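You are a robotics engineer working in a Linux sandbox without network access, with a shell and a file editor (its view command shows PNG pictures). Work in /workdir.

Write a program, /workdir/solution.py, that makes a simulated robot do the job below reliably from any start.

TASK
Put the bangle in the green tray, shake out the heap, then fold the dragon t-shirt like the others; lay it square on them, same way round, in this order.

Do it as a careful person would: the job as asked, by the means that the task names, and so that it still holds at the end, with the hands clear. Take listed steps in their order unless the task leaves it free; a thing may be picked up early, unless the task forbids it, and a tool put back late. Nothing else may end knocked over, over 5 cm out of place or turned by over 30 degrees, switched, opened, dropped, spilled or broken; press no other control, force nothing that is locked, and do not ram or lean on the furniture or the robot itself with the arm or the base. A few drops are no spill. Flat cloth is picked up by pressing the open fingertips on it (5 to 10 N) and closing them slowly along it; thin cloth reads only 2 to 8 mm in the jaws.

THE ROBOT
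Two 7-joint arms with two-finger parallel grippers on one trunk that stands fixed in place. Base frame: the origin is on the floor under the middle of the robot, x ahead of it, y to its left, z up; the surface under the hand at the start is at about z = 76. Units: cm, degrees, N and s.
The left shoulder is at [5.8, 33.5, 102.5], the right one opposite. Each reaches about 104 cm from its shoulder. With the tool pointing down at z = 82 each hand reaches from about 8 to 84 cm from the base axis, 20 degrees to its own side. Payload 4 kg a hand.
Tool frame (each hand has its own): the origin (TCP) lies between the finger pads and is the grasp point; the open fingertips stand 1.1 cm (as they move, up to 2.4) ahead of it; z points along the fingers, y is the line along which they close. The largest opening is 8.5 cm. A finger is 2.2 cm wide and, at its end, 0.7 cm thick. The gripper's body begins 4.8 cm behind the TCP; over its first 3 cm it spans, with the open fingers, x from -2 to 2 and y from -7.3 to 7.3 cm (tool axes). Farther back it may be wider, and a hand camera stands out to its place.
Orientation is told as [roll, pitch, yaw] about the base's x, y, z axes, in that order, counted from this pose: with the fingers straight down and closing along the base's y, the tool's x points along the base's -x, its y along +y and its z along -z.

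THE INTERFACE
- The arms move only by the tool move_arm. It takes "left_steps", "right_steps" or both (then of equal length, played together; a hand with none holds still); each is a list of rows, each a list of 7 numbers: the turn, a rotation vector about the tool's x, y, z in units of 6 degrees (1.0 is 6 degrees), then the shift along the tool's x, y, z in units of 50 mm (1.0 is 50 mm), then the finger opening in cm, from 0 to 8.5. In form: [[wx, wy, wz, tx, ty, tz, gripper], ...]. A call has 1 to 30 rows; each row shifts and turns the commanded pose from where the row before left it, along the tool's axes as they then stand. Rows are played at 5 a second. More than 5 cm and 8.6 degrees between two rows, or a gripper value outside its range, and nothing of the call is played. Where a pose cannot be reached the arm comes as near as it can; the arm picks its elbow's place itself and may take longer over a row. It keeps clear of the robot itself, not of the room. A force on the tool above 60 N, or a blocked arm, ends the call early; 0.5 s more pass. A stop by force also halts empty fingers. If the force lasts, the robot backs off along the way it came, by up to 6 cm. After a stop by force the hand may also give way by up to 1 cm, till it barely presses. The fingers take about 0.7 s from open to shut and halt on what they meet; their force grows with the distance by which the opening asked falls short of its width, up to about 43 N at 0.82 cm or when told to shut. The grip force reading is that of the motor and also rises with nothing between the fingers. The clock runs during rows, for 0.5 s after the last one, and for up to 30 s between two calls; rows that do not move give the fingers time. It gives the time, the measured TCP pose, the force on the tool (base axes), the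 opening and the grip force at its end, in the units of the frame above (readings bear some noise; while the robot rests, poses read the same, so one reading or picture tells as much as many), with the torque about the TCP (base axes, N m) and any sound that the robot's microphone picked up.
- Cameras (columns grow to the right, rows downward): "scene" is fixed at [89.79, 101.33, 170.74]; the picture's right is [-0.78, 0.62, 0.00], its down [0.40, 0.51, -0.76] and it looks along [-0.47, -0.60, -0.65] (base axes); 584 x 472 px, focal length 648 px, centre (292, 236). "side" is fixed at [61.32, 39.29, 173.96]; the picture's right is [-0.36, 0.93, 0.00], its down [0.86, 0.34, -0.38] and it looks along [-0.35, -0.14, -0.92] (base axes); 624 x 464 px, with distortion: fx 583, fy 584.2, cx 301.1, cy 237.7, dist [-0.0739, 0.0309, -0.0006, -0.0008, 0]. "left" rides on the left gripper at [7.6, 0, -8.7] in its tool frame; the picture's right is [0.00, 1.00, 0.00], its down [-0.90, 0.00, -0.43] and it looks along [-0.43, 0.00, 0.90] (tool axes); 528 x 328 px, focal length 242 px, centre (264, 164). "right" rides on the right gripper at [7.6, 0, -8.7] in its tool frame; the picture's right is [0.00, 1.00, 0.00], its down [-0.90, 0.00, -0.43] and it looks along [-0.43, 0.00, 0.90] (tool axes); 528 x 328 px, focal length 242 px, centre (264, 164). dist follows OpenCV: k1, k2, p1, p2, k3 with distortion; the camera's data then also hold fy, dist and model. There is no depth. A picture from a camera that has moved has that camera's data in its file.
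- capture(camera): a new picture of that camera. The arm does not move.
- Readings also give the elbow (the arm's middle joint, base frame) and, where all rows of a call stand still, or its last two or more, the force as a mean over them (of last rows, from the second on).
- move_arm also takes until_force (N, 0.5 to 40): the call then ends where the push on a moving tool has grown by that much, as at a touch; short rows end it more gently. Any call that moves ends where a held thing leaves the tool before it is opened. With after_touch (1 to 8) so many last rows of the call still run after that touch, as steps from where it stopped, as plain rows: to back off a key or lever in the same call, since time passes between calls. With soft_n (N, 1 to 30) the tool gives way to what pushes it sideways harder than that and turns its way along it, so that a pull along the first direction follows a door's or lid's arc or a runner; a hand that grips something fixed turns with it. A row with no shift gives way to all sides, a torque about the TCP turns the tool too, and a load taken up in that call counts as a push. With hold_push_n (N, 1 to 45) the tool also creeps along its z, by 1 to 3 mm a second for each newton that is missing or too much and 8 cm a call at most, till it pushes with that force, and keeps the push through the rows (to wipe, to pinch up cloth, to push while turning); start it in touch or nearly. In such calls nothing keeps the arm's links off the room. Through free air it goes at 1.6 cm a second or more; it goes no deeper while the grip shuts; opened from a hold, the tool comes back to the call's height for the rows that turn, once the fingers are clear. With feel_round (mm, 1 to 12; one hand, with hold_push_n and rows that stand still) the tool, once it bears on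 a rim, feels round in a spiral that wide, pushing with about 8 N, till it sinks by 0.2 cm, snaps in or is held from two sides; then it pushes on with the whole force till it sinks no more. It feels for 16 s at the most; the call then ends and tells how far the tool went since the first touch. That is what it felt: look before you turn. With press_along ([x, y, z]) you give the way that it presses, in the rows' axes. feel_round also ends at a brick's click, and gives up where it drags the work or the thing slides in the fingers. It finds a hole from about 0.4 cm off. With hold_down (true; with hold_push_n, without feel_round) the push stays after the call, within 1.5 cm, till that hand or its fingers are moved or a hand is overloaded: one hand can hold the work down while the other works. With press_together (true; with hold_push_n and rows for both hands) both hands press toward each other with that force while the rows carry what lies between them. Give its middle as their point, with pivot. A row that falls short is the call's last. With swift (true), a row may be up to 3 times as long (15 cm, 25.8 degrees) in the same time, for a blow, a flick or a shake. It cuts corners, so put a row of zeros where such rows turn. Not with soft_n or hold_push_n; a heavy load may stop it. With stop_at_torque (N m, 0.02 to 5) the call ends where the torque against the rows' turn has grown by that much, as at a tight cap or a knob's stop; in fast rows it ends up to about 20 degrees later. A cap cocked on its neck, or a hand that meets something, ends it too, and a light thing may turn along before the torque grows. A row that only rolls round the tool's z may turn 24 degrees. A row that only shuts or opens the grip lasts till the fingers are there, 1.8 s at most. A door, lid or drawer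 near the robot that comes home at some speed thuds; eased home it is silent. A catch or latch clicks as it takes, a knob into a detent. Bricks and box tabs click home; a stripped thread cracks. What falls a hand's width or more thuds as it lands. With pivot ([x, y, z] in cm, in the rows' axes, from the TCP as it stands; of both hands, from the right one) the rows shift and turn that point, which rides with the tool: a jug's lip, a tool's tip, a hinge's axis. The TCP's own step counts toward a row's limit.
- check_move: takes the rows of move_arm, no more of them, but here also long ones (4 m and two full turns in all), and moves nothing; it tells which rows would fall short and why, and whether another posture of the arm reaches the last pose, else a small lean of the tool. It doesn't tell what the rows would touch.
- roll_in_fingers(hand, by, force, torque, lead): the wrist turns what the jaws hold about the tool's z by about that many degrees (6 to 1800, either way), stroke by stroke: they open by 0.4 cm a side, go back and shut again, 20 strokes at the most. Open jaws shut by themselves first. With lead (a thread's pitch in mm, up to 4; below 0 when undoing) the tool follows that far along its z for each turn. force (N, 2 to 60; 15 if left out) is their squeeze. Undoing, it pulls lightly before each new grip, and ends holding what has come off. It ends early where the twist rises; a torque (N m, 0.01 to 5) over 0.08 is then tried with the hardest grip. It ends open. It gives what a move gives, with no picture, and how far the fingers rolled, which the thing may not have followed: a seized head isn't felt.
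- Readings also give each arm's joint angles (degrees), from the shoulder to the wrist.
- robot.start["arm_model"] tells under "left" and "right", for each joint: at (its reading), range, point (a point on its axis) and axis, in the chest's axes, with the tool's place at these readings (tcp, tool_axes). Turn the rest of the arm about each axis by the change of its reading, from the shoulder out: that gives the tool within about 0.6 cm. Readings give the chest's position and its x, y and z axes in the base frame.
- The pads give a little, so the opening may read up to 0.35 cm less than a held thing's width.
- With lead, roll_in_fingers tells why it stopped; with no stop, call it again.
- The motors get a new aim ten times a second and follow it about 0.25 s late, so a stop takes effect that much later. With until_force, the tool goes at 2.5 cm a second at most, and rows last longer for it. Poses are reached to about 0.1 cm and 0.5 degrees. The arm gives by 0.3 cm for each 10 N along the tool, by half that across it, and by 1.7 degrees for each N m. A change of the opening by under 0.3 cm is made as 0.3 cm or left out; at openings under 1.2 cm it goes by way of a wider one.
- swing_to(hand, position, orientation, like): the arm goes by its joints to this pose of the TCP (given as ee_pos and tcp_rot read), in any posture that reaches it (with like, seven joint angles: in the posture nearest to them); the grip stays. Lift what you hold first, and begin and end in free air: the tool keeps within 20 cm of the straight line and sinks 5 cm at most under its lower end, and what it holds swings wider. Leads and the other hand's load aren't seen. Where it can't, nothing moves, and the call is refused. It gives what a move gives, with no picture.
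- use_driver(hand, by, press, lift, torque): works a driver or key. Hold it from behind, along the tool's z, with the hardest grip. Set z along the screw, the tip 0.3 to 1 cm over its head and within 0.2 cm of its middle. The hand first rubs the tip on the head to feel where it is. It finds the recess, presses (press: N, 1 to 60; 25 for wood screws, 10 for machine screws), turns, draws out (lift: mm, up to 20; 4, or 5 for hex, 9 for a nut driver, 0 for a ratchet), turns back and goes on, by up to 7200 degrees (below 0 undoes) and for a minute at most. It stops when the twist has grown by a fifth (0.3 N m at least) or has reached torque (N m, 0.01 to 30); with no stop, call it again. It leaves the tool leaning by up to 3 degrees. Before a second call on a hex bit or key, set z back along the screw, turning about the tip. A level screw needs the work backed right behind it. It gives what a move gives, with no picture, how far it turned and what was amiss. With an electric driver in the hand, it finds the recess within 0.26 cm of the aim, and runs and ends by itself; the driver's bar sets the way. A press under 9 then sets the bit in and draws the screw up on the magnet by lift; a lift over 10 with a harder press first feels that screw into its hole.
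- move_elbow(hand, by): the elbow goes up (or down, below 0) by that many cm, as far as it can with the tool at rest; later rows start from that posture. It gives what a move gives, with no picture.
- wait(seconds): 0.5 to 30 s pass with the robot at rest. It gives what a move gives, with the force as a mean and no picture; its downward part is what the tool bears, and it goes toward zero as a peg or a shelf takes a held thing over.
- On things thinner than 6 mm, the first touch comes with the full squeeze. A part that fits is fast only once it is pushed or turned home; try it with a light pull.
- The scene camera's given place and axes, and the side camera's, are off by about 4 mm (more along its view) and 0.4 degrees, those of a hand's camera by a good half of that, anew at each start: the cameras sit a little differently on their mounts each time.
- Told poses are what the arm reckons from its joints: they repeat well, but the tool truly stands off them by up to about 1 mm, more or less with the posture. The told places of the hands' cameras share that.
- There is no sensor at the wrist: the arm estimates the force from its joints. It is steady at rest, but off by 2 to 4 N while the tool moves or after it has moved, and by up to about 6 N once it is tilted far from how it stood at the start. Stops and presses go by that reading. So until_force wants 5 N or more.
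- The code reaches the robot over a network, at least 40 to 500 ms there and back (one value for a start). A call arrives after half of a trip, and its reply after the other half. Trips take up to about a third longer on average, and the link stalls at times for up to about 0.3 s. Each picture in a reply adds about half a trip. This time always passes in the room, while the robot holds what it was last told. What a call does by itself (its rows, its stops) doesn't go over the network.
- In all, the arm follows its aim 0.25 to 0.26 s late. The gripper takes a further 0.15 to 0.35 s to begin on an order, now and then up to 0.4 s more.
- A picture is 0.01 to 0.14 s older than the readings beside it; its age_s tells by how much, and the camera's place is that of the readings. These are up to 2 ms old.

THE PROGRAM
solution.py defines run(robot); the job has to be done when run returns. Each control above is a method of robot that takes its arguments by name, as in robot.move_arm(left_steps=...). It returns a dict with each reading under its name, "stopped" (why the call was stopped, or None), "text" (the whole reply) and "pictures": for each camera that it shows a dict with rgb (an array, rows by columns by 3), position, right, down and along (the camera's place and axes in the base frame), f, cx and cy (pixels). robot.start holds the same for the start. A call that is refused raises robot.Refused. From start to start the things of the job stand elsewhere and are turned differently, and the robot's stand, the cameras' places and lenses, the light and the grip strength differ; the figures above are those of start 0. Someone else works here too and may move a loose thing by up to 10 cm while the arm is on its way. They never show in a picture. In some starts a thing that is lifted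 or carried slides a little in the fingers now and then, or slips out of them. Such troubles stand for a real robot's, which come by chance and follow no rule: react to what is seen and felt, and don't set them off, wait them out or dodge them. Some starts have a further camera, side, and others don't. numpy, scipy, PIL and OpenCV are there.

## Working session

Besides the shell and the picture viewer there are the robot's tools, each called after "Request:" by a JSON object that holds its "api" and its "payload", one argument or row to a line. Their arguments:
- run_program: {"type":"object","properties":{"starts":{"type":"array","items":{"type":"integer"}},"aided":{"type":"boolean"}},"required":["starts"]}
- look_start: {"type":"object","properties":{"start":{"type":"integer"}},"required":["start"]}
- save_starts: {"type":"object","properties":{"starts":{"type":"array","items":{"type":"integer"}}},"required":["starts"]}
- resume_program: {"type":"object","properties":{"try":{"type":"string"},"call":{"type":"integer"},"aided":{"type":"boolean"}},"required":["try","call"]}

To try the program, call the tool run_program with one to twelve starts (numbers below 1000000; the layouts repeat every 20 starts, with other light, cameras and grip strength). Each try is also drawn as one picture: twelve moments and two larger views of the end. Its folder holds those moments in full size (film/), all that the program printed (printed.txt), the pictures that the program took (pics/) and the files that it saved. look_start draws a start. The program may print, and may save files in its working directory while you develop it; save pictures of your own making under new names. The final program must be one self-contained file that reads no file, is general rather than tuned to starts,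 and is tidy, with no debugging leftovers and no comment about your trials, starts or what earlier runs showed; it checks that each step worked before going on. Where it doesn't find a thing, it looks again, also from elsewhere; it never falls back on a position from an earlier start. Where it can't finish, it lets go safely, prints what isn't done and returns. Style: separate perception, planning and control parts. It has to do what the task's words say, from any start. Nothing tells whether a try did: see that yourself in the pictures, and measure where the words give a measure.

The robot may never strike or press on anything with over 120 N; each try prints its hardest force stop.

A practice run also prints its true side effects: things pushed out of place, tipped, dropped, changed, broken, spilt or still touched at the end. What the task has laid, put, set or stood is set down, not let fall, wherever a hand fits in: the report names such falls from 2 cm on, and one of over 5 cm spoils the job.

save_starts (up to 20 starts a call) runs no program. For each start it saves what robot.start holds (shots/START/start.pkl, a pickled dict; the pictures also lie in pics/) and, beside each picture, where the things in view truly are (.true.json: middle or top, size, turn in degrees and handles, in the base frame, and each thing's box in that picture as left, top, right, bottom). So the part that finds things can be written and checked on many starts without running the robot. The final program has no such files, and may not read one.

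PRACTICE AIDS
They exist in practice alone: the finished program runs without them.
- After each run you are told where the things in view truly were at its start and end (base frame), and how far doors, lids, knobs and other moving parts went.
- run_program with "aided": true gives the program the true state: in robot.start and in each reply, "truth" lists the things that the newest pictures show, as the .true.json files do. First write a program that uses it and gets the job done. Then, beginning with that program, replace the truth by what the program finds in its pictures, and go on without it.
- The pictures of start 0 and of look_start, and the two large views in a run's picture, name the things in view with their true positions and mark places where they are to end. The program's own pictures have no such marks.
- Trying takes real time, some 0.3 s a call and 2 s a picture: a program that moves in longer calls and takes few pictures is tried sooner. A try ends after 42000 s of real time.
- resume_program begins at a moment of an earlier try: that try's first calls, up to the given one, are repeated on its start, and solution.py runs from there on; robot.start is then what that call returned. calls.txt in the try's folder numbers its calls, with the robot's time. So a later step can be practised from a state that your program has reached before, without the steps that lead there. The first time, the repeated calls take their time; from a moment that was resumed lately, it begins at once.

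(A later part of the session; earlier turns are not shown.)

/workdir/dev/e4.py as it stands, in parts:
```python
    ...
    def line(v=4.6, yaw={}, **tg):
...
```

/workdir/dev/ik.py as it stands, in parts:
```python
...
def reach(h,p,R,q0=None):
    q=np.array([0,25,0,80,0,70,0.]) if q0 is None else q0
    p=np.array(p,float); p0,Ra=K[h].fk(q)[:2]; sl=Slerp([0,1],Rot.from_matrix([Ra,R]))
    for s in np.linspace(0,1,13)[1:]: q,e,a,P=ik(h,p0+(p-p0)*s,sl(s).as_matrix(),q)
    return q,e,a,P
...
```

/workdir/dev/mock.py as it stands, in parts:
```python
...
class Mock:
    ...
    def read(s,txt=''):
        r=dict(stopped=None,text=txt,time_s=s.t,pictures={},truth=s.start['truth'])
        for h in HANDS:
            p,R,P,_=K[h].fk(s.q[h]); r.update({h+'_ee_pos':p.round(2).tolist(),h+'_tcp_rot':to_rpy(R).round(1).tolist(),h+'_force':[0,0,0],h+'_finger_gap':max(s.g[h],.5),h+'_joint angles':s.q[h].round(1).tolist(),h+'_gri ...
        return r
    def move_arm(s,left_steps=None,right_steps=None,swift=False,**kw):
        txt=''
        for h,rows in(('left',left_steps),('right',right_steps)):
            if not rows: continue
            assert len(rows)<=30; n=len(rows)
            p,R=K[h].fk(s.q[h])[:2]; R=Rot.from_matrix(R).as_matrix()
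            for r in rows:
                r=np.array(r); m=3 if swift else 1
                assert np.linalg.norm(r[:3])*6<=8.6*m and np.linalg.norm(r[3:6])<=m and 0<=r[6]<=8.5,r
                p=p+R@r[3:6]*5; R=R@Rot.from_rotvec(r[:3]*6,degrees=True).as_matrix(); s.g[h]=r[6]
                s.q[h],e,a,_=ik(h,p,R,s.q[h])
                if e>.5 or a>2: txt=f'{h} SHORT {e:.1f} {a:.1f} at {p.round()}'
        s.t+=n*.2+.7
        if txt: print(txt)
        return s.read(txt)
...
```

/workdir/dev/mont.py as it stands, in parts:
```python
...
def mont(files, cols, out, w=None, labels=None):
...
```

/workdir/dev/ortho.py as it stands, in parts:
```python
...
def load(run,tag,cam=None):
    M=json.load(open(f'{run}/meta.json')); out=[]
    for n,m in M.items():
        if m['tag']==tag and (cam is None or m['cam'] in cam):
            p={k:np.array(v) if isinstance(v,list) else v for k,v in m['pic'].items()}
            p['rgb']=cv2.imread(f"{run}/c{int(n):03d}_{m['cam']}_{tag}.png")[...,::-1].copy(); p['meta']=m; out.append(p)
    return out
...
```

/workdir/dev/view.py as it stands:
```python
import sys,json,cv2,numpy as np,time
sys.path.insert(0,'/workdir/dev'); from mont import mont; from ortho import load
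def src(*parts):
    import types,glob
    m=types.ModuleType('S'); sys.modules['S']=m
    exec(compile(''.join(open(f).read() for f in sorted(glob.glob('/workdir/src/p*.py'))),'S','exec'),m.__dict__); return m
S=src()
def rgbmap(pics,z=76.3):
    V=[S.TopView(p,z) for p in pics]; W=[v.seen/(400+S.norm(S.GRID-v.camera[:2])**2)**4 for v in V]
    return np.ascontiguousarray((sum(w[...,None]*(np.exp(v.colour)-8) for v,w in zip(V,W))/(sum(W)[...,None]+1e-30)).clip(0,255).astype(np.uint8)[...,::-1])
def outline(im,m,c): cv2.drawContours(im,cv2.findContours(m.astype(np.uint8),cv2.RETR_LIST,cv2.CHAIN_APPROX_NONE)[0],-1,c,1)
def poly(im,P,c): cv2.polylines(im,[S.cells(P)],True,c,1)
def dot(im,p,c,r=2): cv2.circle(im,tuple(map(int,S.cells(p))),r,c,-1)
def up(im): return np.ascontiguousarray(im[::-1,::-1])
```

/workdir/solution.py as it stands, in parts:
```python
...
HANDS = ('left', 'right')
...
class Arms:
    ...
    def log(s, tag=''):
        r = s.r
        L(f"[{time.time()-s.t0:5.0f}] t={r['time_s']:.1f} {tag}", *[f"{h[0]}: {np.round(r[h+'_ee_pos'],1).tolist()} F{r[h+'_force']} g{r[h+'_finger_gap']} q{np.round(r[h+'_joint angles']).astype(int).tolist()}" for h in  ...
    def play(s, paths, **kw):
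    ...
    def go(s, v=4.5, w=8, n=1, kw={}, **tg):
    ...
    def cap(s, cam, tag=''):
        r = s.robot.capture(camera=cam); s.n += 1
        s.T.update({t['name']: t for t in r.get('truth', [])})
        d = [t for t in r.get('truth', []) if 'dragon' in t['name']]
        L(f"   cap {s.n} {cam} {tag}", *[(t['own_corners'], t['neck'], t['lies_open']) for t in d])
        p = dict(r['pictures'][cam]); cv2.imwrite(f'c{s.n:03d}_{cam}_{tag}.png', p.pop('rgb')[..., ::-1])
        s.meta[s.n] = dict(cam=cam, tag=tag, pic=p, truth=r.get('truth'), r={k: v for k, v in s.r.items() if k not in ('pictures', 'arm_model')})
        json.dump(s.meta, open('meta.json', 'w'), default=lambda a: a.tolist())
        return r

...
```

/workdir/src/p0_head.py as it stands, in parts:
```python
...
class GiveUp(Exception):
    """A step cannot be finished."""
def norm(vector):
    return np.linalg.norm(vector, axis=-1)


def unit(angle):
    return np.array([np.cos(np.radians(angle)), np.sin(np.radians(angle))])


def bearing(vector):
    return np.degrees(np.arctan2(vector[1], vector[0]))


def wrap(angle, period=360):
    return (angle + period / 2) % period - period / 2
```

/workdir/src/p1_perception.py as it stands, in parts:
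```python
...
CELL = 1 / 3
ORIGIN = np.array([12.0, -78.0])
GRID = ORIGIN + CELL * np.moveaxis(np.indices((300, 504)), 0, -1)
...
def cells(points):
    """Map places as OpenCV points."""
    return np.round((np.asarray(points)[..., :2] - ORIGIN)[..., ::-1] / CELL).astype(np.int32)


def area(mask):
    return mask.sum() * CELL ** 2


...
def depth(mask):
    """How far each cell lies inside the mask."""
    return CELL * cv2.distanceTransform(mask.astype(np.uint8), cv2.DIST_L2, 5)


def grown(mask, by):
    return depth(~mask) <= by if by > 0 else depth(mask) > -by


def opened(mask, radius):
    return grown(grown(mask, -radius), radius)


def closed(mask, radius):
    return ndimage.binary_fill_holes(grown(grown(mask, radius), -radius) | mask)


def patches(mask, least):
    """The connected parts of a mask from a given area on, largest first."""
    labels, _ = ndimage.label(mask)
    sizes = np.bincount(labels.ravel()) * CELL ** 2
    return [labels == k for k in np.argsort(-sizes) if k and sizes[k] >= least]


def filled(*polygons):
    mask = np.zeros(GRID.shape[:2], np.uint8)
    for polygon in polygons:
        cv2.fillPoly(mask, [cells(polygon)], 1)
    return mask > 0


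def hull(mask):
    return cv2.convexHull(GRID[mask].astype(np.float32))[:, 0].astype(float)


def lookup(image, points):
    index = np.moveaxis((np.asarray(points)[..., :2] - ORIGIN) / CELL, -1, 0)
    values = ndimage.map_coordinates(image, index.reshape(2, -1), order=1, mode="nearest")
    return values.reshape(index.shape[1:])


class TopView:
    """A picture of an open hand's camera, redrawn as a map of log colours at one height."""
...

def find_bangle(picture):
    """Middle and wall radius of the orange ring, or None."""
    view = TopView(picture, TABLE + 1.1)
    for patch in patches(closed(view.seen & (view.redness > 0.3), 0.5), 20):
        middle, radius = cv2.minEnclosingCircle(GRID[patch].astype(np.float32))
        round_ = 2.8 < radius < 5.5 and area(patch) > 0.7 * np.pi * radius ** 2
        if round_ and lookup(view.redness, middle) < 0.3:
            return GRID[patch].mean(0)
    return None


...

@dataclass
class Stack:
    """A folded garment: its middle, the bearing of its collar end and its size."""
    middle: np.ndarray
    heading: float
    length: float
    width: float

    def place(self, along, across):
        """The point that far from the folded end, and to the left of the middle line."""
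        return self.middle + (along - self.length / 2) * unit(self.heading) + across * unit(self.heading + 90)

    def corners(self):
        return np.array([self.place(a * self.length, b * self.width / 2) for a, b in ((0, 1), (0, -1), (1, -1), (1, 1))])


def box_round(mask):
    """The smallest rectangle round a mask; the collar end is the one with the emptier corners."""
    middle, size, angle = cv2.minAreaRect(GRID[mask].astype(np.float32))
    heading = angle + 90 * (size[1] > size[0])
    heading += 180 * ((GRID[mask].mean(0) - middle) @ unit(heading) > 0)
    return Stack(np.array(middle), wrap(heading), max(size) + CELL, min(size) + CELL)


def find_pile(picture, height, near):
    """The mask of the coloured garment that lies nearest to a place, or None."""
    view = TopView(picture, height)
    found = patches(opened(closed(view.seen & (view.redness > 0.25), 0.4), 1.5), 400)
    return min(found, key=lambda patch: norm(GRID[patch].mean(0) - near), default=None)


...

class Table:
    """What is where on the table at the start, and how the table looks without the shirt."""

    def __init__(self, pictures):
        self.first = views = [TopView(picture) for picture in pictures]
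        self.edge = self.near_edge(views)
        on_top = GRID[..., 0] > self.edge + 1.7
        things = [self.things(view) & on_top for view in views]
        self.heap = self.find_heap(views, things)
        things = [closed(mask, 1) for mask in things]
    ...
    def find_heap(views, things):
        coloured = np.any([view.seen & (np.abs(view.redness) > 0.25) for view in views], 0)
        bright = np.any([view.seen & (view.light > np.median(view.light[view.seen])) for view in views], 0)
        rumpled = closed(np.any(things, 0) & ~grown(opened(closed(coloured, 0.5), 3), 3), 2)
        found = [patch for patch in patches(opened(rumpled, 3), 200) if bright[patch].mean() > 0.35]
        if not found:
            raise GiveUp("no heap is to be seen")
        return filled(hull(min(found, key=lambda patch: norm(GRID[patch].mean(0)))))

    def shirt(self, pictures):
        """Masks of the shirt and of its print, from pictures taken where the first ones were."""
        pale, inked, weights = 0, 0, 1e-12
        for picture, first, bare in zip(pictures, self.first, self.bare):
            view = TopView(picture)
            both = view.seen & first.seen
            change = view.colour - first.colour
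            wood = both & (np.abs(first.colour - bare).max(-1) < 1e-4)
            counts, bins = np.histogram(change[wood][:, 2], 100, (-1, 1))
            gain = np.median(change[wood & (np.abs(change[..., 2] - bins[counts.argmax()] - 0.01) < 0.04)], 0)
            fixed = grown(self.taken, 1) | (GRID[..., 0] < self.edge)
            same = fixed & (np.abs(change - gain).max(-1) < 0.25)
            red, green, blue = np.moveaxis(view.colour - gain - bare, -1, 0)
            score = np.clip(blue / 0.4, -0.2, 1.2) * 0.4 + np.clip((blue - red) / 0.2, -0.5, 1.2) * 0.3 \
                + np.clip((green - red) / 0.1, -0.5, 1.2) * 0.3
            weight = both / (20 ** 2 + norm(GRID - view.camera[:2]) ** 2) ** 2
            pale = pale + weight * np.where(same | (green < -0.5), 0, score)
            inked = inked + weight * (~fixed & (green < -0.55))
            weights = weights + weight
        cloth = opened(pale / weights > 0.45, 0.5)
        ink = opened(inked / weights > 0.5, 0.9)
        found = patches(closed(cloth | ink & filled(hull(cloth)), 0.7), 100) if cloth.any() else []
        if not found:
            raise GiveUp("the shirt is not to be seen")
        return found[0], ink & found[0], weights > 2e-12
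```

```bash
cd /workdir; python3 - <<'E'
s=open('src/p1_perception.py').read()
s=s.replace('"""Middle and wall radius of the orange ring, or None."""','"""The middle of the orange ring, or None."""')
s=s.replace("closed(view.seen & (view.redness > 0.3), 0.5), 20)","opened(closed(view.seen & (view.redness > 0.18), 0.7), 1), 20)").replace("lookup(view.redness, middle) < 0.3","lookup(view.redness, middle) < 0.18")
s=s.replace('''    heading += 180 * ((GRID[mask].mean(0) - middle) @ unit(heading) > 0)
''','''    heading += 180 * ((GRID[filled(hull(mask))].mean(0) - middle) @ unit(heading) > 0)
''')
s=s.replace('''        return found[0], ink & found[0], weights > 2e-12
''','''        return Sight(found[0], ink & found[0], weights > 2e-12)
''')
s=s.replace('''class Table:
''','''@dataclass
class Sight:
    """Masks of the shirt, of its print and of all that a camera saw."""
    cloth: np.ndarray
    ink: np.ndarray
    seen: np.ndarray

    def inside(self, point, by=1.3):
        """The nearest point that lies well on the cloth."""
        points = GRID[grown(self.cloth, -by)]
        return points[norm(points - point).argmin()]

    def end(self, heading):
        """A point just inside the cloth's farthest end in a direction."""
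        points = GRID[self.cloth]
        return self.inside(points[(points @ unit(heading)).argmax()])


class Table:
''')
s=s.replace('''@dataclass
class Stack:''','''def follow_tray(picture, corners):
    """The tray's corners anew, from a near picture that may show only a part of it."""
    view = TopView(picture, TABLE + 2)
    green = view.seen & (view.redness < -0.35)
    wood = view.seen & (np.abs(view.redness) < 0.1) & (view.light > np.median(view.light[view.seen]) - 0.3)
    middle = corners.mean(0)
    body = GRID[filled(corners)][::5] - middle
    places = GRID[norm(GRID - middle) < 12]
    match = lookup(1.0 * green - wood, places[:, None] + body).mean(1) - 0.01 * norm(places - middle)
    return corners - middle + places[match.argmax()]


@dataclass
class Stack:''')
s+='''

def cut(polygon, normal, offset):
    """The part of a polygon on the inner side of a line."""
    beyond = polygon @ normal - offset
    following = np.roll(polygon, -1, 0)
    crosses = beyond * np.roll(beyond, -1) < 0
    share = beyond / np.where(crosses, beyond - np.roll(beyond, -1), 1)
    points = np.stack([polygon, polygon + share[:, None] * (following - polygon)], 1)
    return points[np.stack([beyond <= 0, crosses], 1)]


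def mirrored(points, normal, offset):
    return points - 2 * (points @ normal - offset)[..., None] * normal


@dataclass
class Shirt:
    """A flat shirt with one straight fold: what lies beyond `crease` in the direction `flap` is turned over.

    `hem` is the middle of the hem, `heading` the bearing of the collar; u runs to the left of it."""
    hem: np.ndarray
    heading: float
    flap: float = 0.0
    crease: float = 99.0
    misfit: float = 0.0
    face_up: bool = False

    def place(self, points):
        return self.hem + np.asarray(points) @ np.array([unit(self.heading + 90), unit(self.heading)])

    def beyond(self, point):
        return np.asarray(point) @ unit(self.flap) - self.crease

    def parts(self, polygon=OUTLINE):
        """Where the main part of a shape on the shirt lies, and where its turned part."""
        normal = unit(self.flap)
        turned = mirrored(cut(polygon, -normal, -self.crease), normal, self.crease)
        return self.place(cut(polygon, normal, self.crease)), self.place(turned)

    def print_parts(self):
        return self.parts(PRINT_PLACE + PRINT_RADIUS * unit(np.arange(0, 360, 20)).T)


class ShirtFit:
    """Fits the outline of a once folded shirt to what is seen."""
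    MIDDLE = np.array([0, 33.0])

    def __init__(self, sight):
        self.sight = sight
        self.cloth, self.ink, self.seen = (cv2.resize(mask.astype(np.float32), None, fx=CELL, fy=CELL, interpolation=cv2.INTER_AREA)
                                           for mask in (sight.cloth, sight.ink, sight.seen))

    def shirt(self, values):
        x, y, heading, flap, crease = values
        shirt = Shirt(np.zeros(2), heading, flap, crease + self.MIDDLE @ unit(flap))
        shirt.hem = np.array([x, y]) - shirt.place(self.MIDDLE)
        return shirt

    def drawn(self, polygons):
        image = np.zeros(self.sight.cloth.shape, np.uint8)
        for polygon in filter(len, polygons):
            cv2.fillPoly(image, [cells(polygon)], 255)
        return cv2.resize(image, self.cloth.shape[::-1], interpolation=cv2.INTER_AREA) * np.float32(1 / 255)

    def misfit(self, values):
        shirt = self.shirt(values)
        wrong = (np.abs(self.drawn(shirt.parts()) - self.cloth) * self.seen).sum()
        if self.ink.any():
            wrong += 2 * (self.ink * (1 - self.drawn(shirt.print_parts()))).sum()
        return wrong / self.cloth.sum()

    def guesses(self):
        """Each way to fold the shirt, laid with its crease along each long side of the cloth."""
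        corners = cv2.approxPolyDP(hull(self.sight.cloth).astype(np.float32), 2, True)[:, 0]
        sides = np.roll(corners, -1, 0) - corners
        outward = [bearing(side) - 90 for side in sides[np.argsort(-norm(sides))[:3]]]
        middle, stage = GRID[self.sight.cloth].mean(0), GRID.mean((0, 1))
        for flap in range(0, 360, 10):
            for crease in (0, 4, 8, 12, 16, 21, 26, 36):
                moments = cv2.moments(self.drawn(self.shirt([*stage, 0, flap, crease]).parts()))
                offset = ORIGIN + CELL + np.array([moments["m01"], moments["m10"]]) / moments["m00"] - stage
                for side in outward:
                    heading = side - 90 + flap
                    yield np.array([*(middle - norm(offset) * unit(bearing(offset) + heading)), heading, flap, crease])

    def refined(self, guess):
        simplex = guess + np.vstack([np.zeros(5), np.diag([2, 2, 5, 7, 2])])
        return optimize.minimize(self.misfit, guess, method="Nelder-Mead",
                                 options={"initial_simplex": simplex, "xatol": 0.2, "fatol": 1e-3, "maxfev": 250})

    def shows_front(self, shirt):
        """Whether the main part lies face up, by where the print shows."""
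        main, turned = (self.drawn([part]) for part in shirt.print_parts())
        covered = self.drawn(shirt.parts()[1:])
        expected = [(False, 0 * main), (False, turned), (True, main), (True, main * (1 - covered))]
        return min(expected, key=lambda case: np.abs(case[1] - self.ink).sum())[0]

    def best(self):
        fits = [self.refined(guess) for guess in sorted(self.guesses(), key=self.misfit)[:10]]
        fit = self.refined(min(fits, key=lambda fit: fit.fun).x)
        shirt = self.shirt(fit.x)
        shirt.misfit, shirt.face_up = fit.fun, self.shows_front(shirt)
        return shirt
'''
open('src/p1_perception.py','w').write(s)
E
cat > dev/t_fit4.py <<'E'
from view import *
ims=[];lab=[]
for s in (0,1,2,3,5,6,7,10,11,16,19):
    r=f'/workdir/runs/004_start{s}'
    try: T=S.Table(load(r,'survey',['left']))
    except S.GiveUp as e: print(s,e); continue
    P=load(r,'diag',['left']) or load(r,'hem',['left']); g=T.shirt(P); t0=time.time(); sh=S.ShirtFit(g).best()
    print(s,'%.1fs'%(time.time()-t0),sh)
    im=rgbmap(P); outline(im,g.cloth,(0,160,0)); outline(im,g.ink,(255,0,255))
    for p,c in zip(sh.parts(),((255,0,0),(0,0,255))):
        if len(p): poly(im,p,c)
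    for t in P[0]['meta']['truth']:
        for c in t.get('own_corners',[]): dot(im,c,(0,0,0),3)
    ims.append(up(im)[:,60:420]); lab.append('%d %.3f %s'%(s,sh.misfit,sh.face_up))
mont(ims,4,'/workdir/tmp/m.png',None,lab)
E
cd dev; python3 t_fit4.py | cut -c1-60
```

```text
0 1.6s Shirt(hem=array([79.93916467, 30.389834  ]), heading=
1 1.2s Shirt(hem=array([ 60.43659353, -15.650827  ]), headin
2 no heap is to be seen
3 no heap is to be seen
5 2.3s Shirt(hem=array([48.60920519, 27.39769786]), heading=
6 no heap is to be seen
7 1.9s Shirt(hem=array([75.04515912, 99.27201255]), heading=
10 3.5s Shirt(hem=array([ 40.08578453, -25.44227425]), headi
11 2.9s Shirt(hem=array([113.87780245, -11.02463113]), headi
16 3.6s Shirt(hem=array([13.26794218, -6.22221771]), heading
19 3.5s Shirt(hem=array([69.71722605, 26.50762569]), heading
```

View /workdir/tmp/m.png

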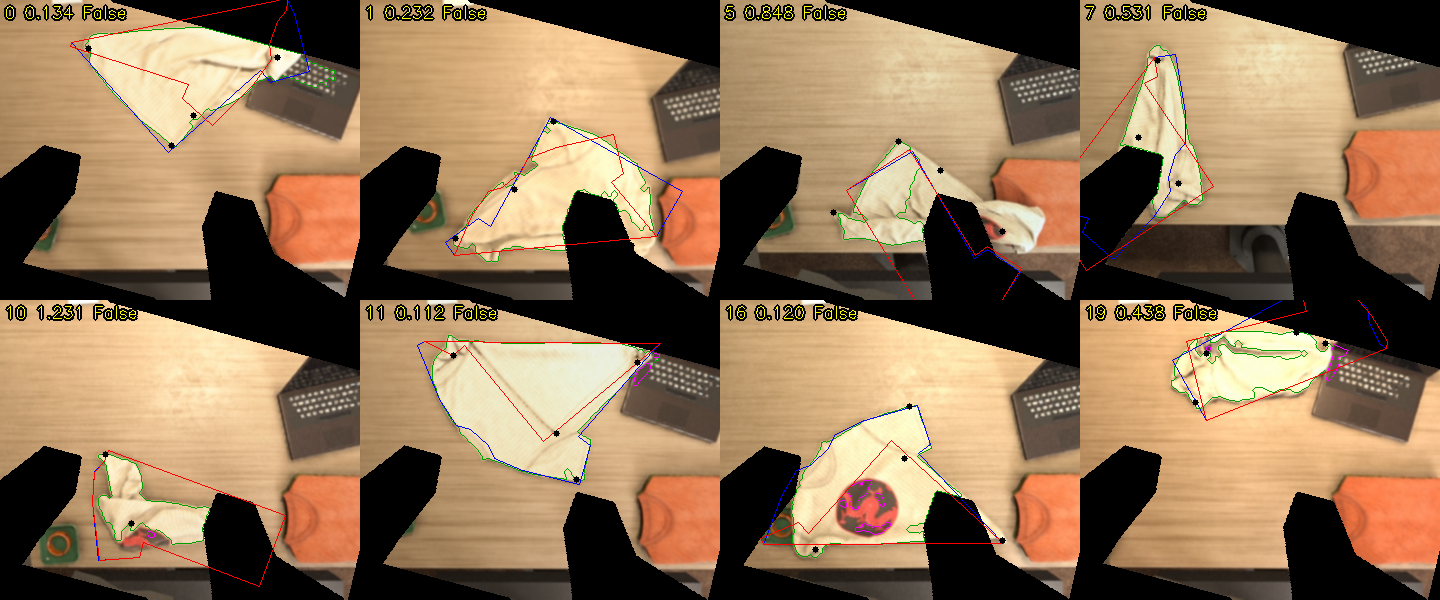

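```bash
cd /workdir/dev; cat > /tmp/d.py <<'E'
import sys; sys.path.insert(0,'/workdir/dev')
from view import *
ims=[]
f=lambda x:cv2.applyColorMap(np.clip(128+x*128,0,255).astype(np.uint8),cv2.COLORMAP_TURBO)
for s,k in ((7,0),(7,1),(8,0),(12,0),(13,1),(14,0),(17,1),(18,0),(18,1),(4,1),(2,1),(0,0)):
    r=f'/workdir/runs/00{5+s//10}_start{s}'; P=load(r,'ref'); T=S.Table(P); D=T.first[k].colour-T.bare[k]
    j,i=S.cells(S.GRID[T.heap].mean(0)); c=lambda im:cv2.resize(up(im[i-66:i+66,j-66:j+66]),None,fx=1.5,fy=1.5)
    ims+=[c(rgbmap([P[k]])),c(f(D[...,2]/.8)),c(f((D[...,2]-D[...,0])/.25)),c(f((D[...,1]-D[...,0])/.12))]
mont(ims,8,'/workdir/tmp/m.png')
r='/workdir/runs/004_start16'; T=S.Table(load(r,'survey',['left'])); v=S.TopView(load(r,'diag',['left'])[0]); D=v.colour-T.bare[0]
print(np.array([[S.lookup(D[...,k],np.array([x,16.])) for k in range(3)] for x in range(42,66,2)]).round(2).tolist())
E
python3 /tmp/d.py
```

```text
[[-0.53, -0.51, -0.41], [-0.54, -0.57, -0.45], [-0.56, -0.54, -0.42], [0.06, -0.36, -0.22], [-0.44, -0.49, -0.35], [0.3, 0.46, 0.63], [0.24, 0.41, 0.52], [0.24, 0.31, 0.37], [0.24, 0.3, 0.35], [0.25, 0.4, 0.51], [0.21, 0.4, 0.5], [0.16, 0.23, 0.29]]
```

View /workdir/tmp/m.png

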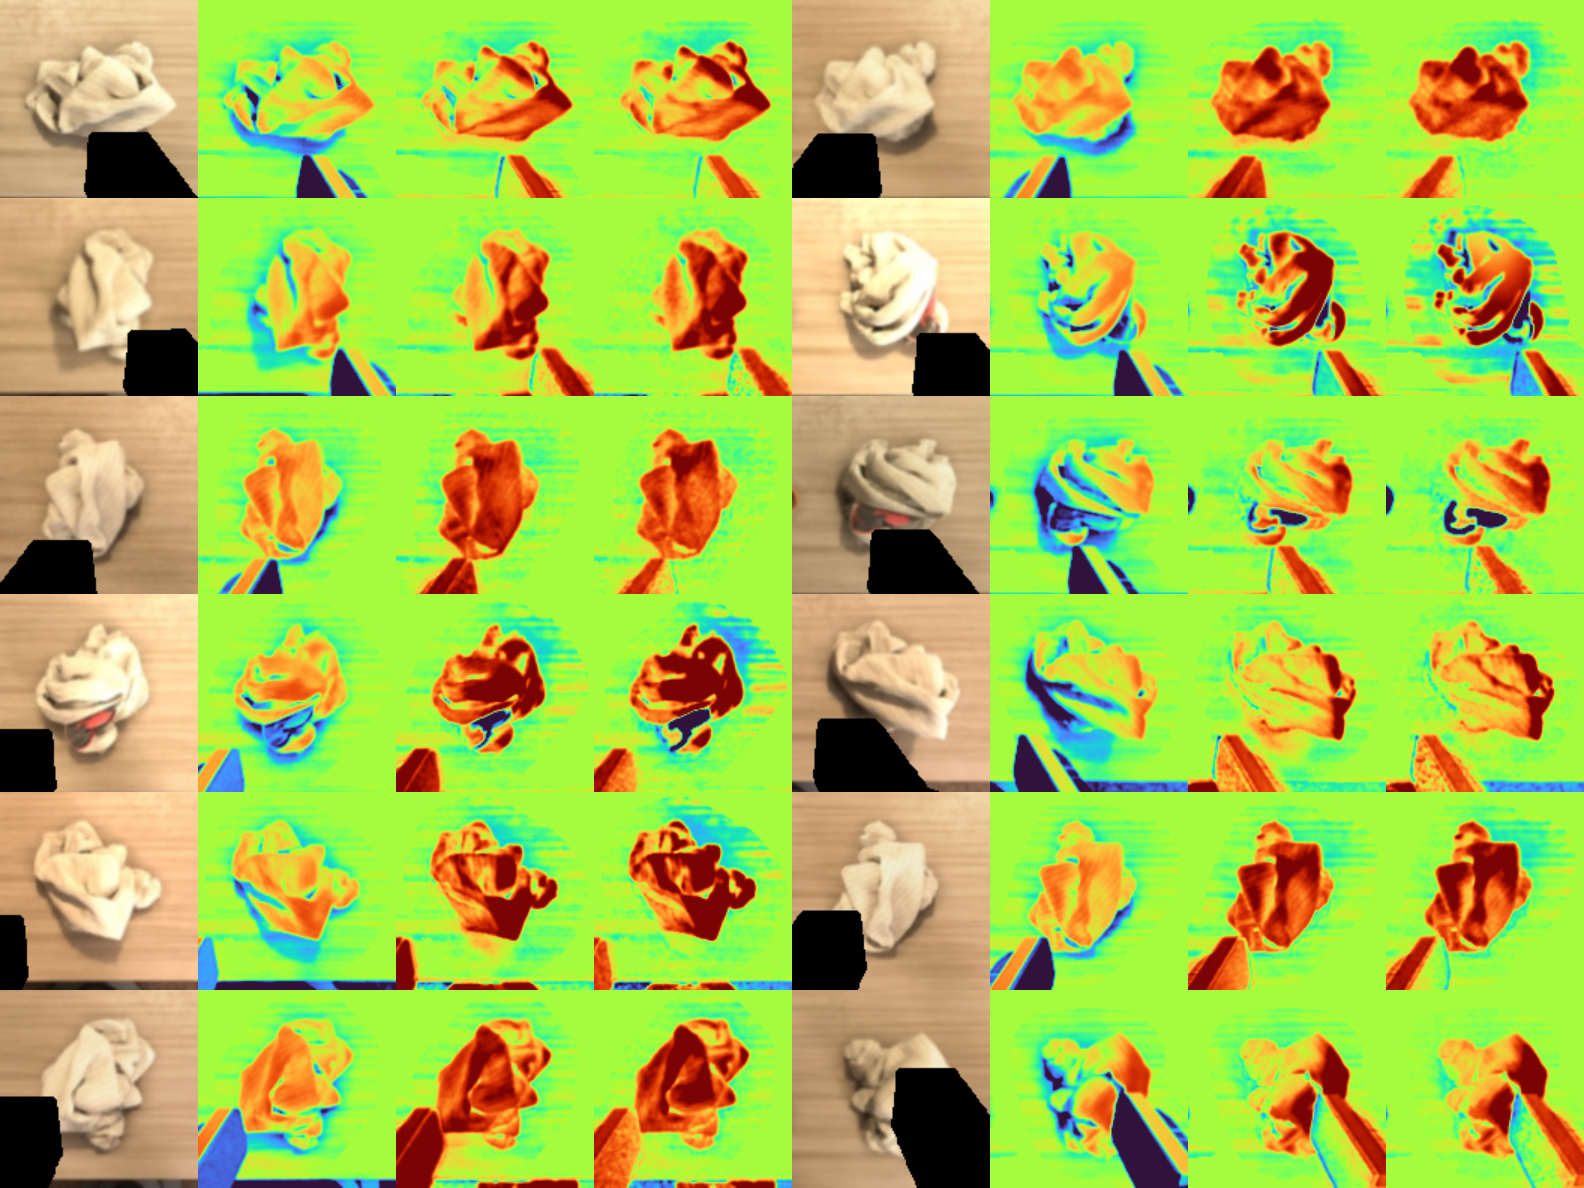

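```bash
cd /workdir; python3 - <<'E'
s=open('src/p1_perception.py').read()
s=s.replace("pale, inked, weights = 0, 0, 1e-12","votes, weights = 0, 1e-12")
a=s.index("            pale = pale + weight"); b=s.index("        if not found:\n            raise GiveUp(\"the shirt")
s=s[:a]+'''            dark = ~fixed & (green < -0.2)
            votes = votes + weight * np.array([score * (~same & (green > -0.5)), dark, dark & (red - green > 0.2)])
            weights = weights + weight
        pale, dark, red = votes / weights
        cloth = opened(pale > 0.36, 0.6)
        ink = (dark > 0.5) & grown(opened(red > 0.5, 0.3), 4) & grown(cloth, PRINT_RADIUS + 1)
        found = patches(closed(cloth | ink, 1.5), 100)
'''+s[b:]
s=s.replace('''        wrong = (np.abs(self.drawn(shirt.parts()) - self.cloth) * self.seen).sum()
''','''        surplus = (self.drawn(shirt.parts()) - self.cloth) * self.seen
        inward = shirt.crease - (self.places - shirt.hem) @ unit(shirt.heading + 90 - shirt.flap)
        wrong = (np.abs(surplus) * np.where((surplus > 0) & (inward < 10), 0.4, 1)).sum()
''')
s=s.replace('''        self.sight = sight
''','''        self.sight, self.places = sight, GRID[1::3, 1::3].copy()
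''')
s=s.replace('''        fits = [self.refined(guess) for guess in sorted(self.guesses(), key=self.misfit)[:10]]
''','''        unlike = []
        for guess in sorted(self.guesses(), key=self.misfit):
            if len(unlike) < 14 and all(np.abs(wrap(guess[2:4] - other[2:4])).max() > 15 for other in unlike):
                unlike.append(guess)
        fits = [self.refined(guess) for guess in unlike]
''')
open('src/p1_perception.py','w').write(s)
s=open('dev/t_fit4.py').read()
s=s.replace("    try: T=","    c=[t for t in json.load(open(f'/workdir/shots/{s}/pics/000_scene.true.json'))['things'] if 'dragon' in t['name']][0]['centre']; S.Table.find_heap=staticmethod(lambda *a:S.norm(S.GRID-c[:2])<19)\n    try: T=")
s=s.replace(",sh)",")")
open('dev/t_fit4.py','w').write(s)
E
cd dev; python3 t_fit4.py | tr '\n' ' '
```

```text
0 1.4s 1 3.2s 2 3.5s 3 4.4s 5 3.6s 6 3.0s 7 1.9s 10 7.3s 11 3.3s 16 4.2s 19 3.4s 
```

View /workdir/tmp/m.png

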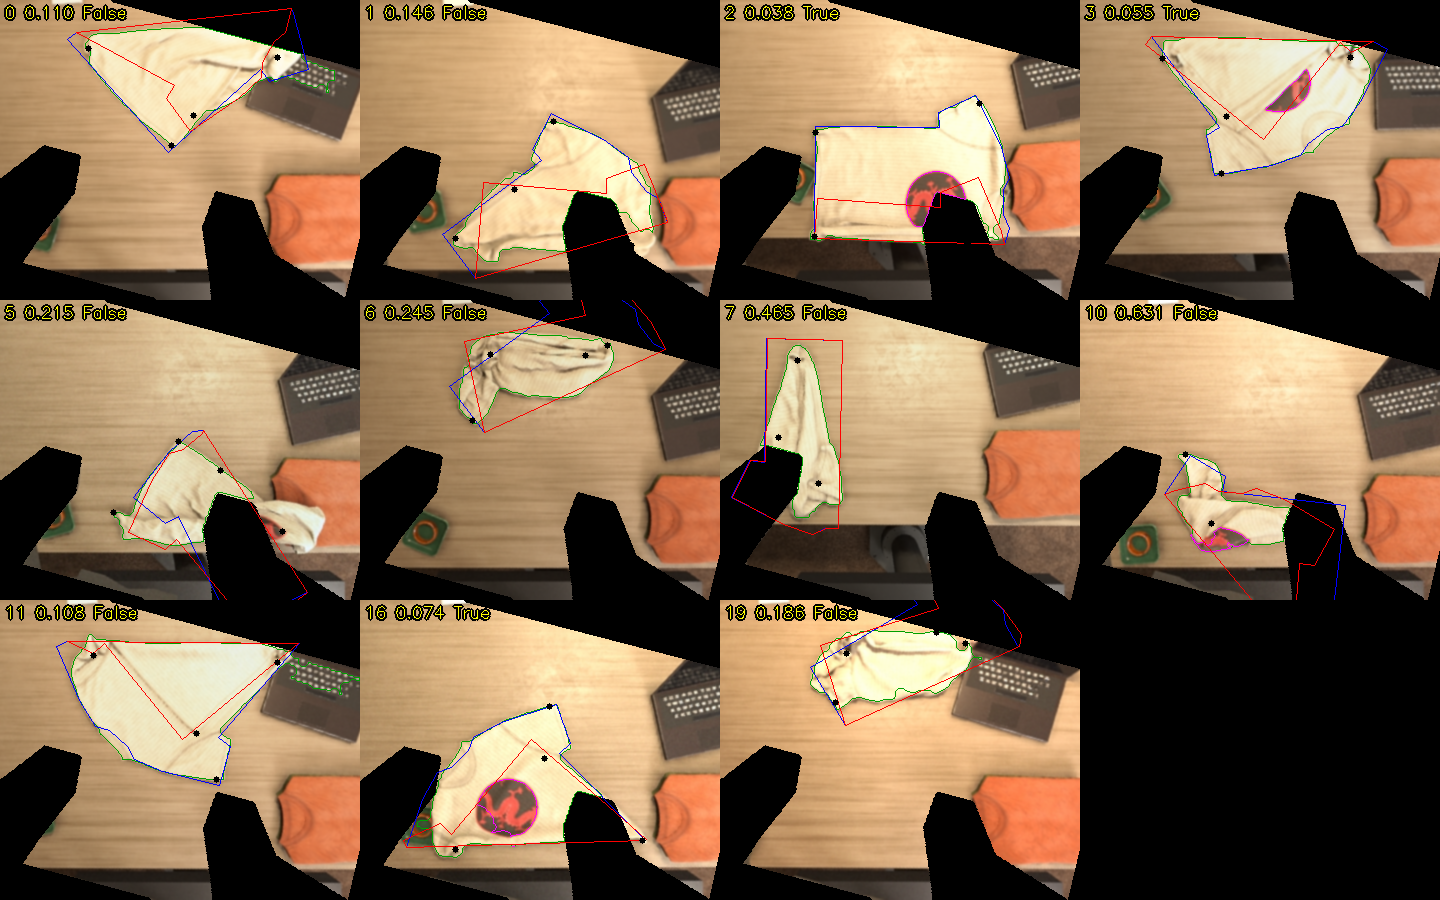

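```bash
cd /workdir; cat > src/p2_planning.py <<'E'


# ------------------------------------------------------------------ planning

SHOULDER = {"left": np.array([5.8, 33.5, 102.5]), "right": np.array([5.8, -33.5, 102.5])}
UPPER_ARM, FOREARM, WRIST_TO_TIP, TCP_TO_TIP = 42.1, 31.4, 33.4, 2.4
ARM_CLEARANCE = 17.0
FINGERS_DOWN = Rotation.from_matrix(np.diag([1.0, -1.0, -1.0]))
CAMERA_FROM_TIP, CAMERA_SLANT = np.array([7.6, 0, -11.1]), 25.5
PILE_TOP = TABLE + 4.0

HEM_HOLD, SHOULDER_HOLD, SLEEVE_HOLD = np.array([24, 2.0]), np.array([26.5, 56]), np.array([33, 52.0])
CORNER_INSET = 2.8


@dataclass
class Pose:
    """Where the shut fingertips are, the bearing of the camera's side and where the fingers lean to.

    With no yaw the hand keeps the one it has; with no lean it leans no more than its reach needs."""
    point: np.ndarray
    yaw: float = None
    lean: np.ndarray = None

    def moved(self, by=(0, 0), up=0.0):
        return Pose(self.point + [*by, up], self.yaw, self.lean)


def over(place, height, yaw=None):
    return Pose(np.array([*place, TABLE + height]), yaw)


def attitude(yaw, lean):
    lean = np.asarray(lean, float)
    tilt = Rotation.from_rotvec(np.stack([lean[..., 1], -lean[..., 0], 0 * lean[..., 0]], -1), degrees=True)
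    return tilt * Rotation.from_rotvec(np.multiply.outer(yaw, [0, 0, 1]), degrees=True) * FINGERS_DOWN


def viewpoint(x, y, z):
    """The pose that has the hand's camera look straight down from a point."""
    lean = np.array([CAMERA_SLANT, 0])
    return Pose(np.array([x, y, z]) - attitude(0, lean).apply(CAMERA_FROM_TIP), 0, lean)


def arm_joints(hand, points, leans):
    """Elbow and wrist, with the elbow up, and the way the fingers point."""
    tilt = np.radians(norm(leans))[..., None]
    fingers = np.concatenate([np.sinc(tilt / np.pi) * np.radians(leans), -np.cos(tilt)], -1)
    wrist = points - WRIST_TO_TIP * fingers
    line = wrist - SHOULDER[hand]
    length = norm(line)[..., None]
    line = line / length
    up = [0, 0, 1] - line * line[..., 2:]
    along = np.minimum((length ** 2 + UPPER_ARM ** 2 - FOREARM ** 2) / (2 * length), UPPER_ARM)
    elbow = SHOULDER[hand] + along * line + np.sqrt(UPPER_ARM ** 2 - along ** 2) * up / (norm(up)[..., None] + 1e-9)
    return elbow, wrist, fingers


def least_tilt(hand, points, toward):
    """The least tilt in a direction with which each point is reached, and whether it is."""
    tilts = np.arange(121.0)
    elbow, wrist, fingers = arm_joints(hand, points[..., None, :], tilts[:, None] * toward[..., None, :])
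    stretch = norm(wrist - SHOULDER[hand])
    fine = (stretch < 71.8) & (((wrist - elbow) * fingers).sum(-1) > FOREARM * np.cos(np.radians(105)))
    return tilts[np.where(fine.any(-1), fine.argmax(-1), stretch.argmin(-1))], fine.any(-1)


def arm_points(hand, points, leans):
    elbow, wrist, fingers = arm_joints(hand, points, leans)
    shoulder = SHOULDER[hand] + 0 * wrist
    chain = [shoulder - [0, 0, 25], shoulder, elbow, wrist, wrist + (WRIST_TO_TIP - 9) * fingers]
    return np.concatenate([np.linspace(a, b, 7, axis=-2) for a, b in zip(chain, chain[1:])], -2)


def outward(hand, points):
    away = (points - SHOULDER[hand])[..., :2]
    return away / norm(away)[..., None]


def eased(values, reach):
    """A smooth curve that lies nowhere under the values."""
    return ndimage.uniform_filter1d(ndimage.maximum_filter1d(values, 2 * reach + 1), 2 * reach + 1, mode="nearest")


def trace(hand, poses):
    """Points, yaws and leans in small steps through some poses."""
    knots = np.arange(len(poses))
    steps = np.linspace(0, knots[-1], 16 * knots[-1] + 1)

    def between(values):
        return np.stack([np.interp(steps, knots, column) for column in np.transpose(values)], -1)

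    points = between([pose.point for pose in poses])
    yaws = np.interp(steps, *zip(*[(k, pose.yaw) for k, pose in enumerate(poses) if pose.yaw is not None]))
    away = outward(hand, points)
    leans = away * least_tilt(hand, points, away)[0][:, None]
    leans += between([(0, 0) if pose.lean is None else pose.lean - lean for pose, lean in zip(poses, leans[::16])])
    return points, yaws, leans


def keep_apart(traces):
    """Where the arms would meet, the hand nearer to the robot leans more, so that its arm passes below."""
    inner, outer = sorted(HANDS, key=lambda hand: traces[hand][0][:, 0].mean())
    points, _, leans = traces[inner]
    away, more = outward(inner, points), np.arange(0, 76, 3.0)
    ducked = arm_points(inner, points[:, None], leans[:, None] + more[:, None] * away[:, None])
    other = arm_points(outer, traces[outer][0], traces[outer][2])
    gaps = norm(ducked[:, :, :, None] - other[:, None, None]).min((2, 3))
    needed = more[np.minimum(gaps, ARM_CLEARANCE).argmax(1)]
    ramp = np.minimum(1, np.arange(len(points)) / 6)
    leans += away * (needed + (eased(needed, 3) - needed) * ramp[::-1])[:, None] * ramp[:, None]


def sag(rotations, opening):
    """Outer points of the gripper, from the place of the shut fingertips, in base axes."""
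    short = 5.7 - np.sqrt(5.7 ** 2 - (opening / 2 - 0.63) ** 2)
    boxes = [(1.1, opening / 2 + 0.6, -short), (2, 6.4 + 0.1 * opening, -7.2), (4.6, 4.6, -14)]
    points = [(a * x, b * y, z) for x, y, z in boxes for a in (1, -1) for b in (1, -1)] + [(10, 4, -10), (10, -4, -10)]
    return np.array(points) @ np.swapaxes(rotations.as_matrix(), -1, -2)


def grip_pose(hand, place, yaw, height=0.0, turn=0.0):
    """A pose with both fingertips on a place, as near to a yaw as the reach allows; None if it is too far.

    `turn` is how far the hand is to turn afterwards."""
    point = np.array([*place, TABLE + height])
    radial = bearing(outward(hand, point))
    yaws = radial + wrap(yaw - radial, 5) + np.arange(-110, 111, 5.0)
    tilts, fine = least_tilt(hand, point, unit(yaws).T)
    cost = tilts + 0.8 * np.abs(wrap(yaws - yaw, 180)) + 0.01 * np.abs(yaws + turn / 2 - radial) + 999 * ~fine
    best = cost.argmin()
    return Pose(point, yaws[best], tilts[best] * unit(yaws[best])) if fine[best] and tilts[best] < 66 else None


class Room:
    """Finds places on the table that are free and within reach."""

    def __init__(self, table):
        self.table = table
        free = ~table.taken & (GRID[..., 0] > table.edge) & np.any([view.seen for view in table.first], 0)
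        self.clearance = depth(free) - depth(~free)
        self.floor = TABLE + (PILE_TOP - TABLE) * table.taken

    def is_clear(self, place, margin=1.5):
        return lookup(self.clearance, place) > margin

    def best_frame(self, headings, covered, pinched, reached, extra=lambda places, heading: 0):
        """The origin and heading that suit some (left, ahead) points best.

        `covered` points have a margin and a weight, `pinched` ones a hand, `reached` ones a hand and a height."""
        origins, best = GRID[::3, ::3].reshape(-1, 2), (np.inf,)
        for heading in headings:
            frame = Shirt(origins, heading)
            cost = extra(origins, heading)
            for point, margin, weight in covered:
                room = lookup(self.clearance, frame.place(point))
                cost = cost + weight * (np.maximum(margin - room, 0) + 0.05 * np.maximum(margin + 3 - room, 0))
            for point, hand in pinched:
                far = norm(frame.place(point) - SHOULDER[hand][:2])
                cost = cost + 0.15 * np.maximum(far - 68, 0) + 3 * np.maximum(far - 92, 0)
            for point, hand, height in reached:
                places = frame.place(point)
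                far = np.hypot(norm(places - SHOULDER[hand][:2]), TABLE + height - SHOULDER[hand][2])
                cost = cost + 0.05 * np.maximum(far - 85, 0) + 20 * (np.maximum(far - 103, 0) + np.maximum(22 - places[:, 0], 0))
            best = min(best, (cost.min(), heading, tuple(origins[cost.argmin()])))
        return Shirt(np.array(best[2]), best[1])

    def for_line(self):
        """Where the left hand ends when it draws the shirt out into a line, and the way it goes."""
        covered = [((0, 0), 7, 3), ((0, -78), 4, 2)] + [((side * 13, ahead), 1, 1) for side in (1, -1) for ahead in (-25, -45, -65)]
        return self.best_frame(range(40, 111, 5), covered, [((0, 0), "left"), ((0, -50), "left"), ((0, -70), "right")],
                               [((0, -78), "left", 82)])

    def for_spread(self, span):
        """Where the middle of the held edge ends when the shirt is laid out by two far corners, and the way it goes."""
        covered = [((side * left, ahead), margin, weight) for side in (1, -1) for left, ahead, margin, weight
                   in ((span / 2, 0, 8, 4), (30, -12, 1, 1), (25, -24, 1, 1), (12, -44, 3, 2))]
        return self.best_frame(range(-30, 31, 5), covered, [((span / 2, 0), "left"), ((-span / 2, 0), "right")],
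                               [((span / 2, -52), "left", 52), ((-span / 2, -52), "right", 52)])

    def for_shirt(self, width):
        """Where the shirt is to lie for its folds."""
        near, collar = np.array([-1, 1]), np.array([width / 2 - CORNER_INSET, 61.5])
        holds = [(HEM_HOLD, "left"), (SHOULDER_HOLD, "right")]
        covered = [(point, 0, 0.6) for point in [*OUTLINE[OUTLINE[:, 0] < 15], (-25, 8), (-25, 16), (-17, 0), (-9, 0), (0, 0)]]
        covered += [(HEM_HOLD * near, 4, 3), (SLEEVE_HOLD * near, 3, 0.6), (SHOULDER_HOLD * near, 3, 3),
                    (collar, 4, 3), (collar * near, 4, 3), (SHOULDER_HOLD, 6, 4), (HEM_HOLD, 4, 1)]
        pinched = [(HEM_HOLD * near, "left"), (collar * near, "left"), (collar, "right")]
        reached = [(hold - [back, 0], hand, height) for hold, hand in holds for back, height in ((1, 5), (65, 64))]
        return self.best_frame(range(-125, -69, 2), covered, pinched, reached)

    def for_packet(self, strip, pile):
        """Where the long strip is best folded across, on its way to the pile."""
        half = pile.width / 2 - CORNER_INSET
        corners = [((half, ahead), "left") for ahead in (2, pile.length)] + [((-half, ahead), "right") for ahead in (2, pile.length)]

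        def detour(origins, heading):
            aside = [np.abs((origins + 14 * unit(heading) - stack.middle) @ unit(stack.heading + 90)) for stack in (strip, pile)]
            return 0.004 * aside[0] ** 2 + 0.002 * aside[1] ** 2 + 0.05 * norm(origins - pile.middle) \
                + 0.003 * (wrap(heading - strip.heading - 180) ** 2 + wrap(heading - pile.heading) ** 2)

        frame = self.best_frame(range(60, 111, 2), [(point, 7, 2) for point, _ in corners], corners, [], detour)
        return Stack(frame.place((0, pile.length / 2)), frame.heading, pile.length, strip.width)


def free_hold(shirt, sight, point):
    """Where a point of the shirt can be pinched without another part of it, or None."""
    beyond = shirt.beyond(point)
    place = shirt.place(mirrored(point, unit(shirt.flap), shirt.crease) if beyond > 0 else point)
    other = shirt.parts()[0 if beyond > 0 else 1].astype(np.float32)
    overlaps = len(other) > 2 and cv2.pointPolygonTest(other, tuple(place), True) > -1.5
    hold = sight.inside(place)
    return None if overlaps and abs(beyond) > 5 or norm(hold - place) > 8 else hold


def side_holds(shirt, sight, room):
    """Grips on the hem corner and the shoulder of one side, and whether they lay the shirt face down; or None."""
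    wearers_left = -1 if shirt.face_up else 1
    for side in (wearers_left, -wearers_left):
        places = [free_hold(shirt, sight, point * [side, 1]) for point in (HEM_HOLD, SHOULDER_HOLD)]
        if any(place is None or not room.is_clear(place) for place in places):
            continue
        heading = bearing(places[1] - places[0])
        turn = wrap(-100 - heading)
        grips = {hand: grip_pose(hand, place, heading, turn=turn) for hand, place in zip(HANDS, places)}
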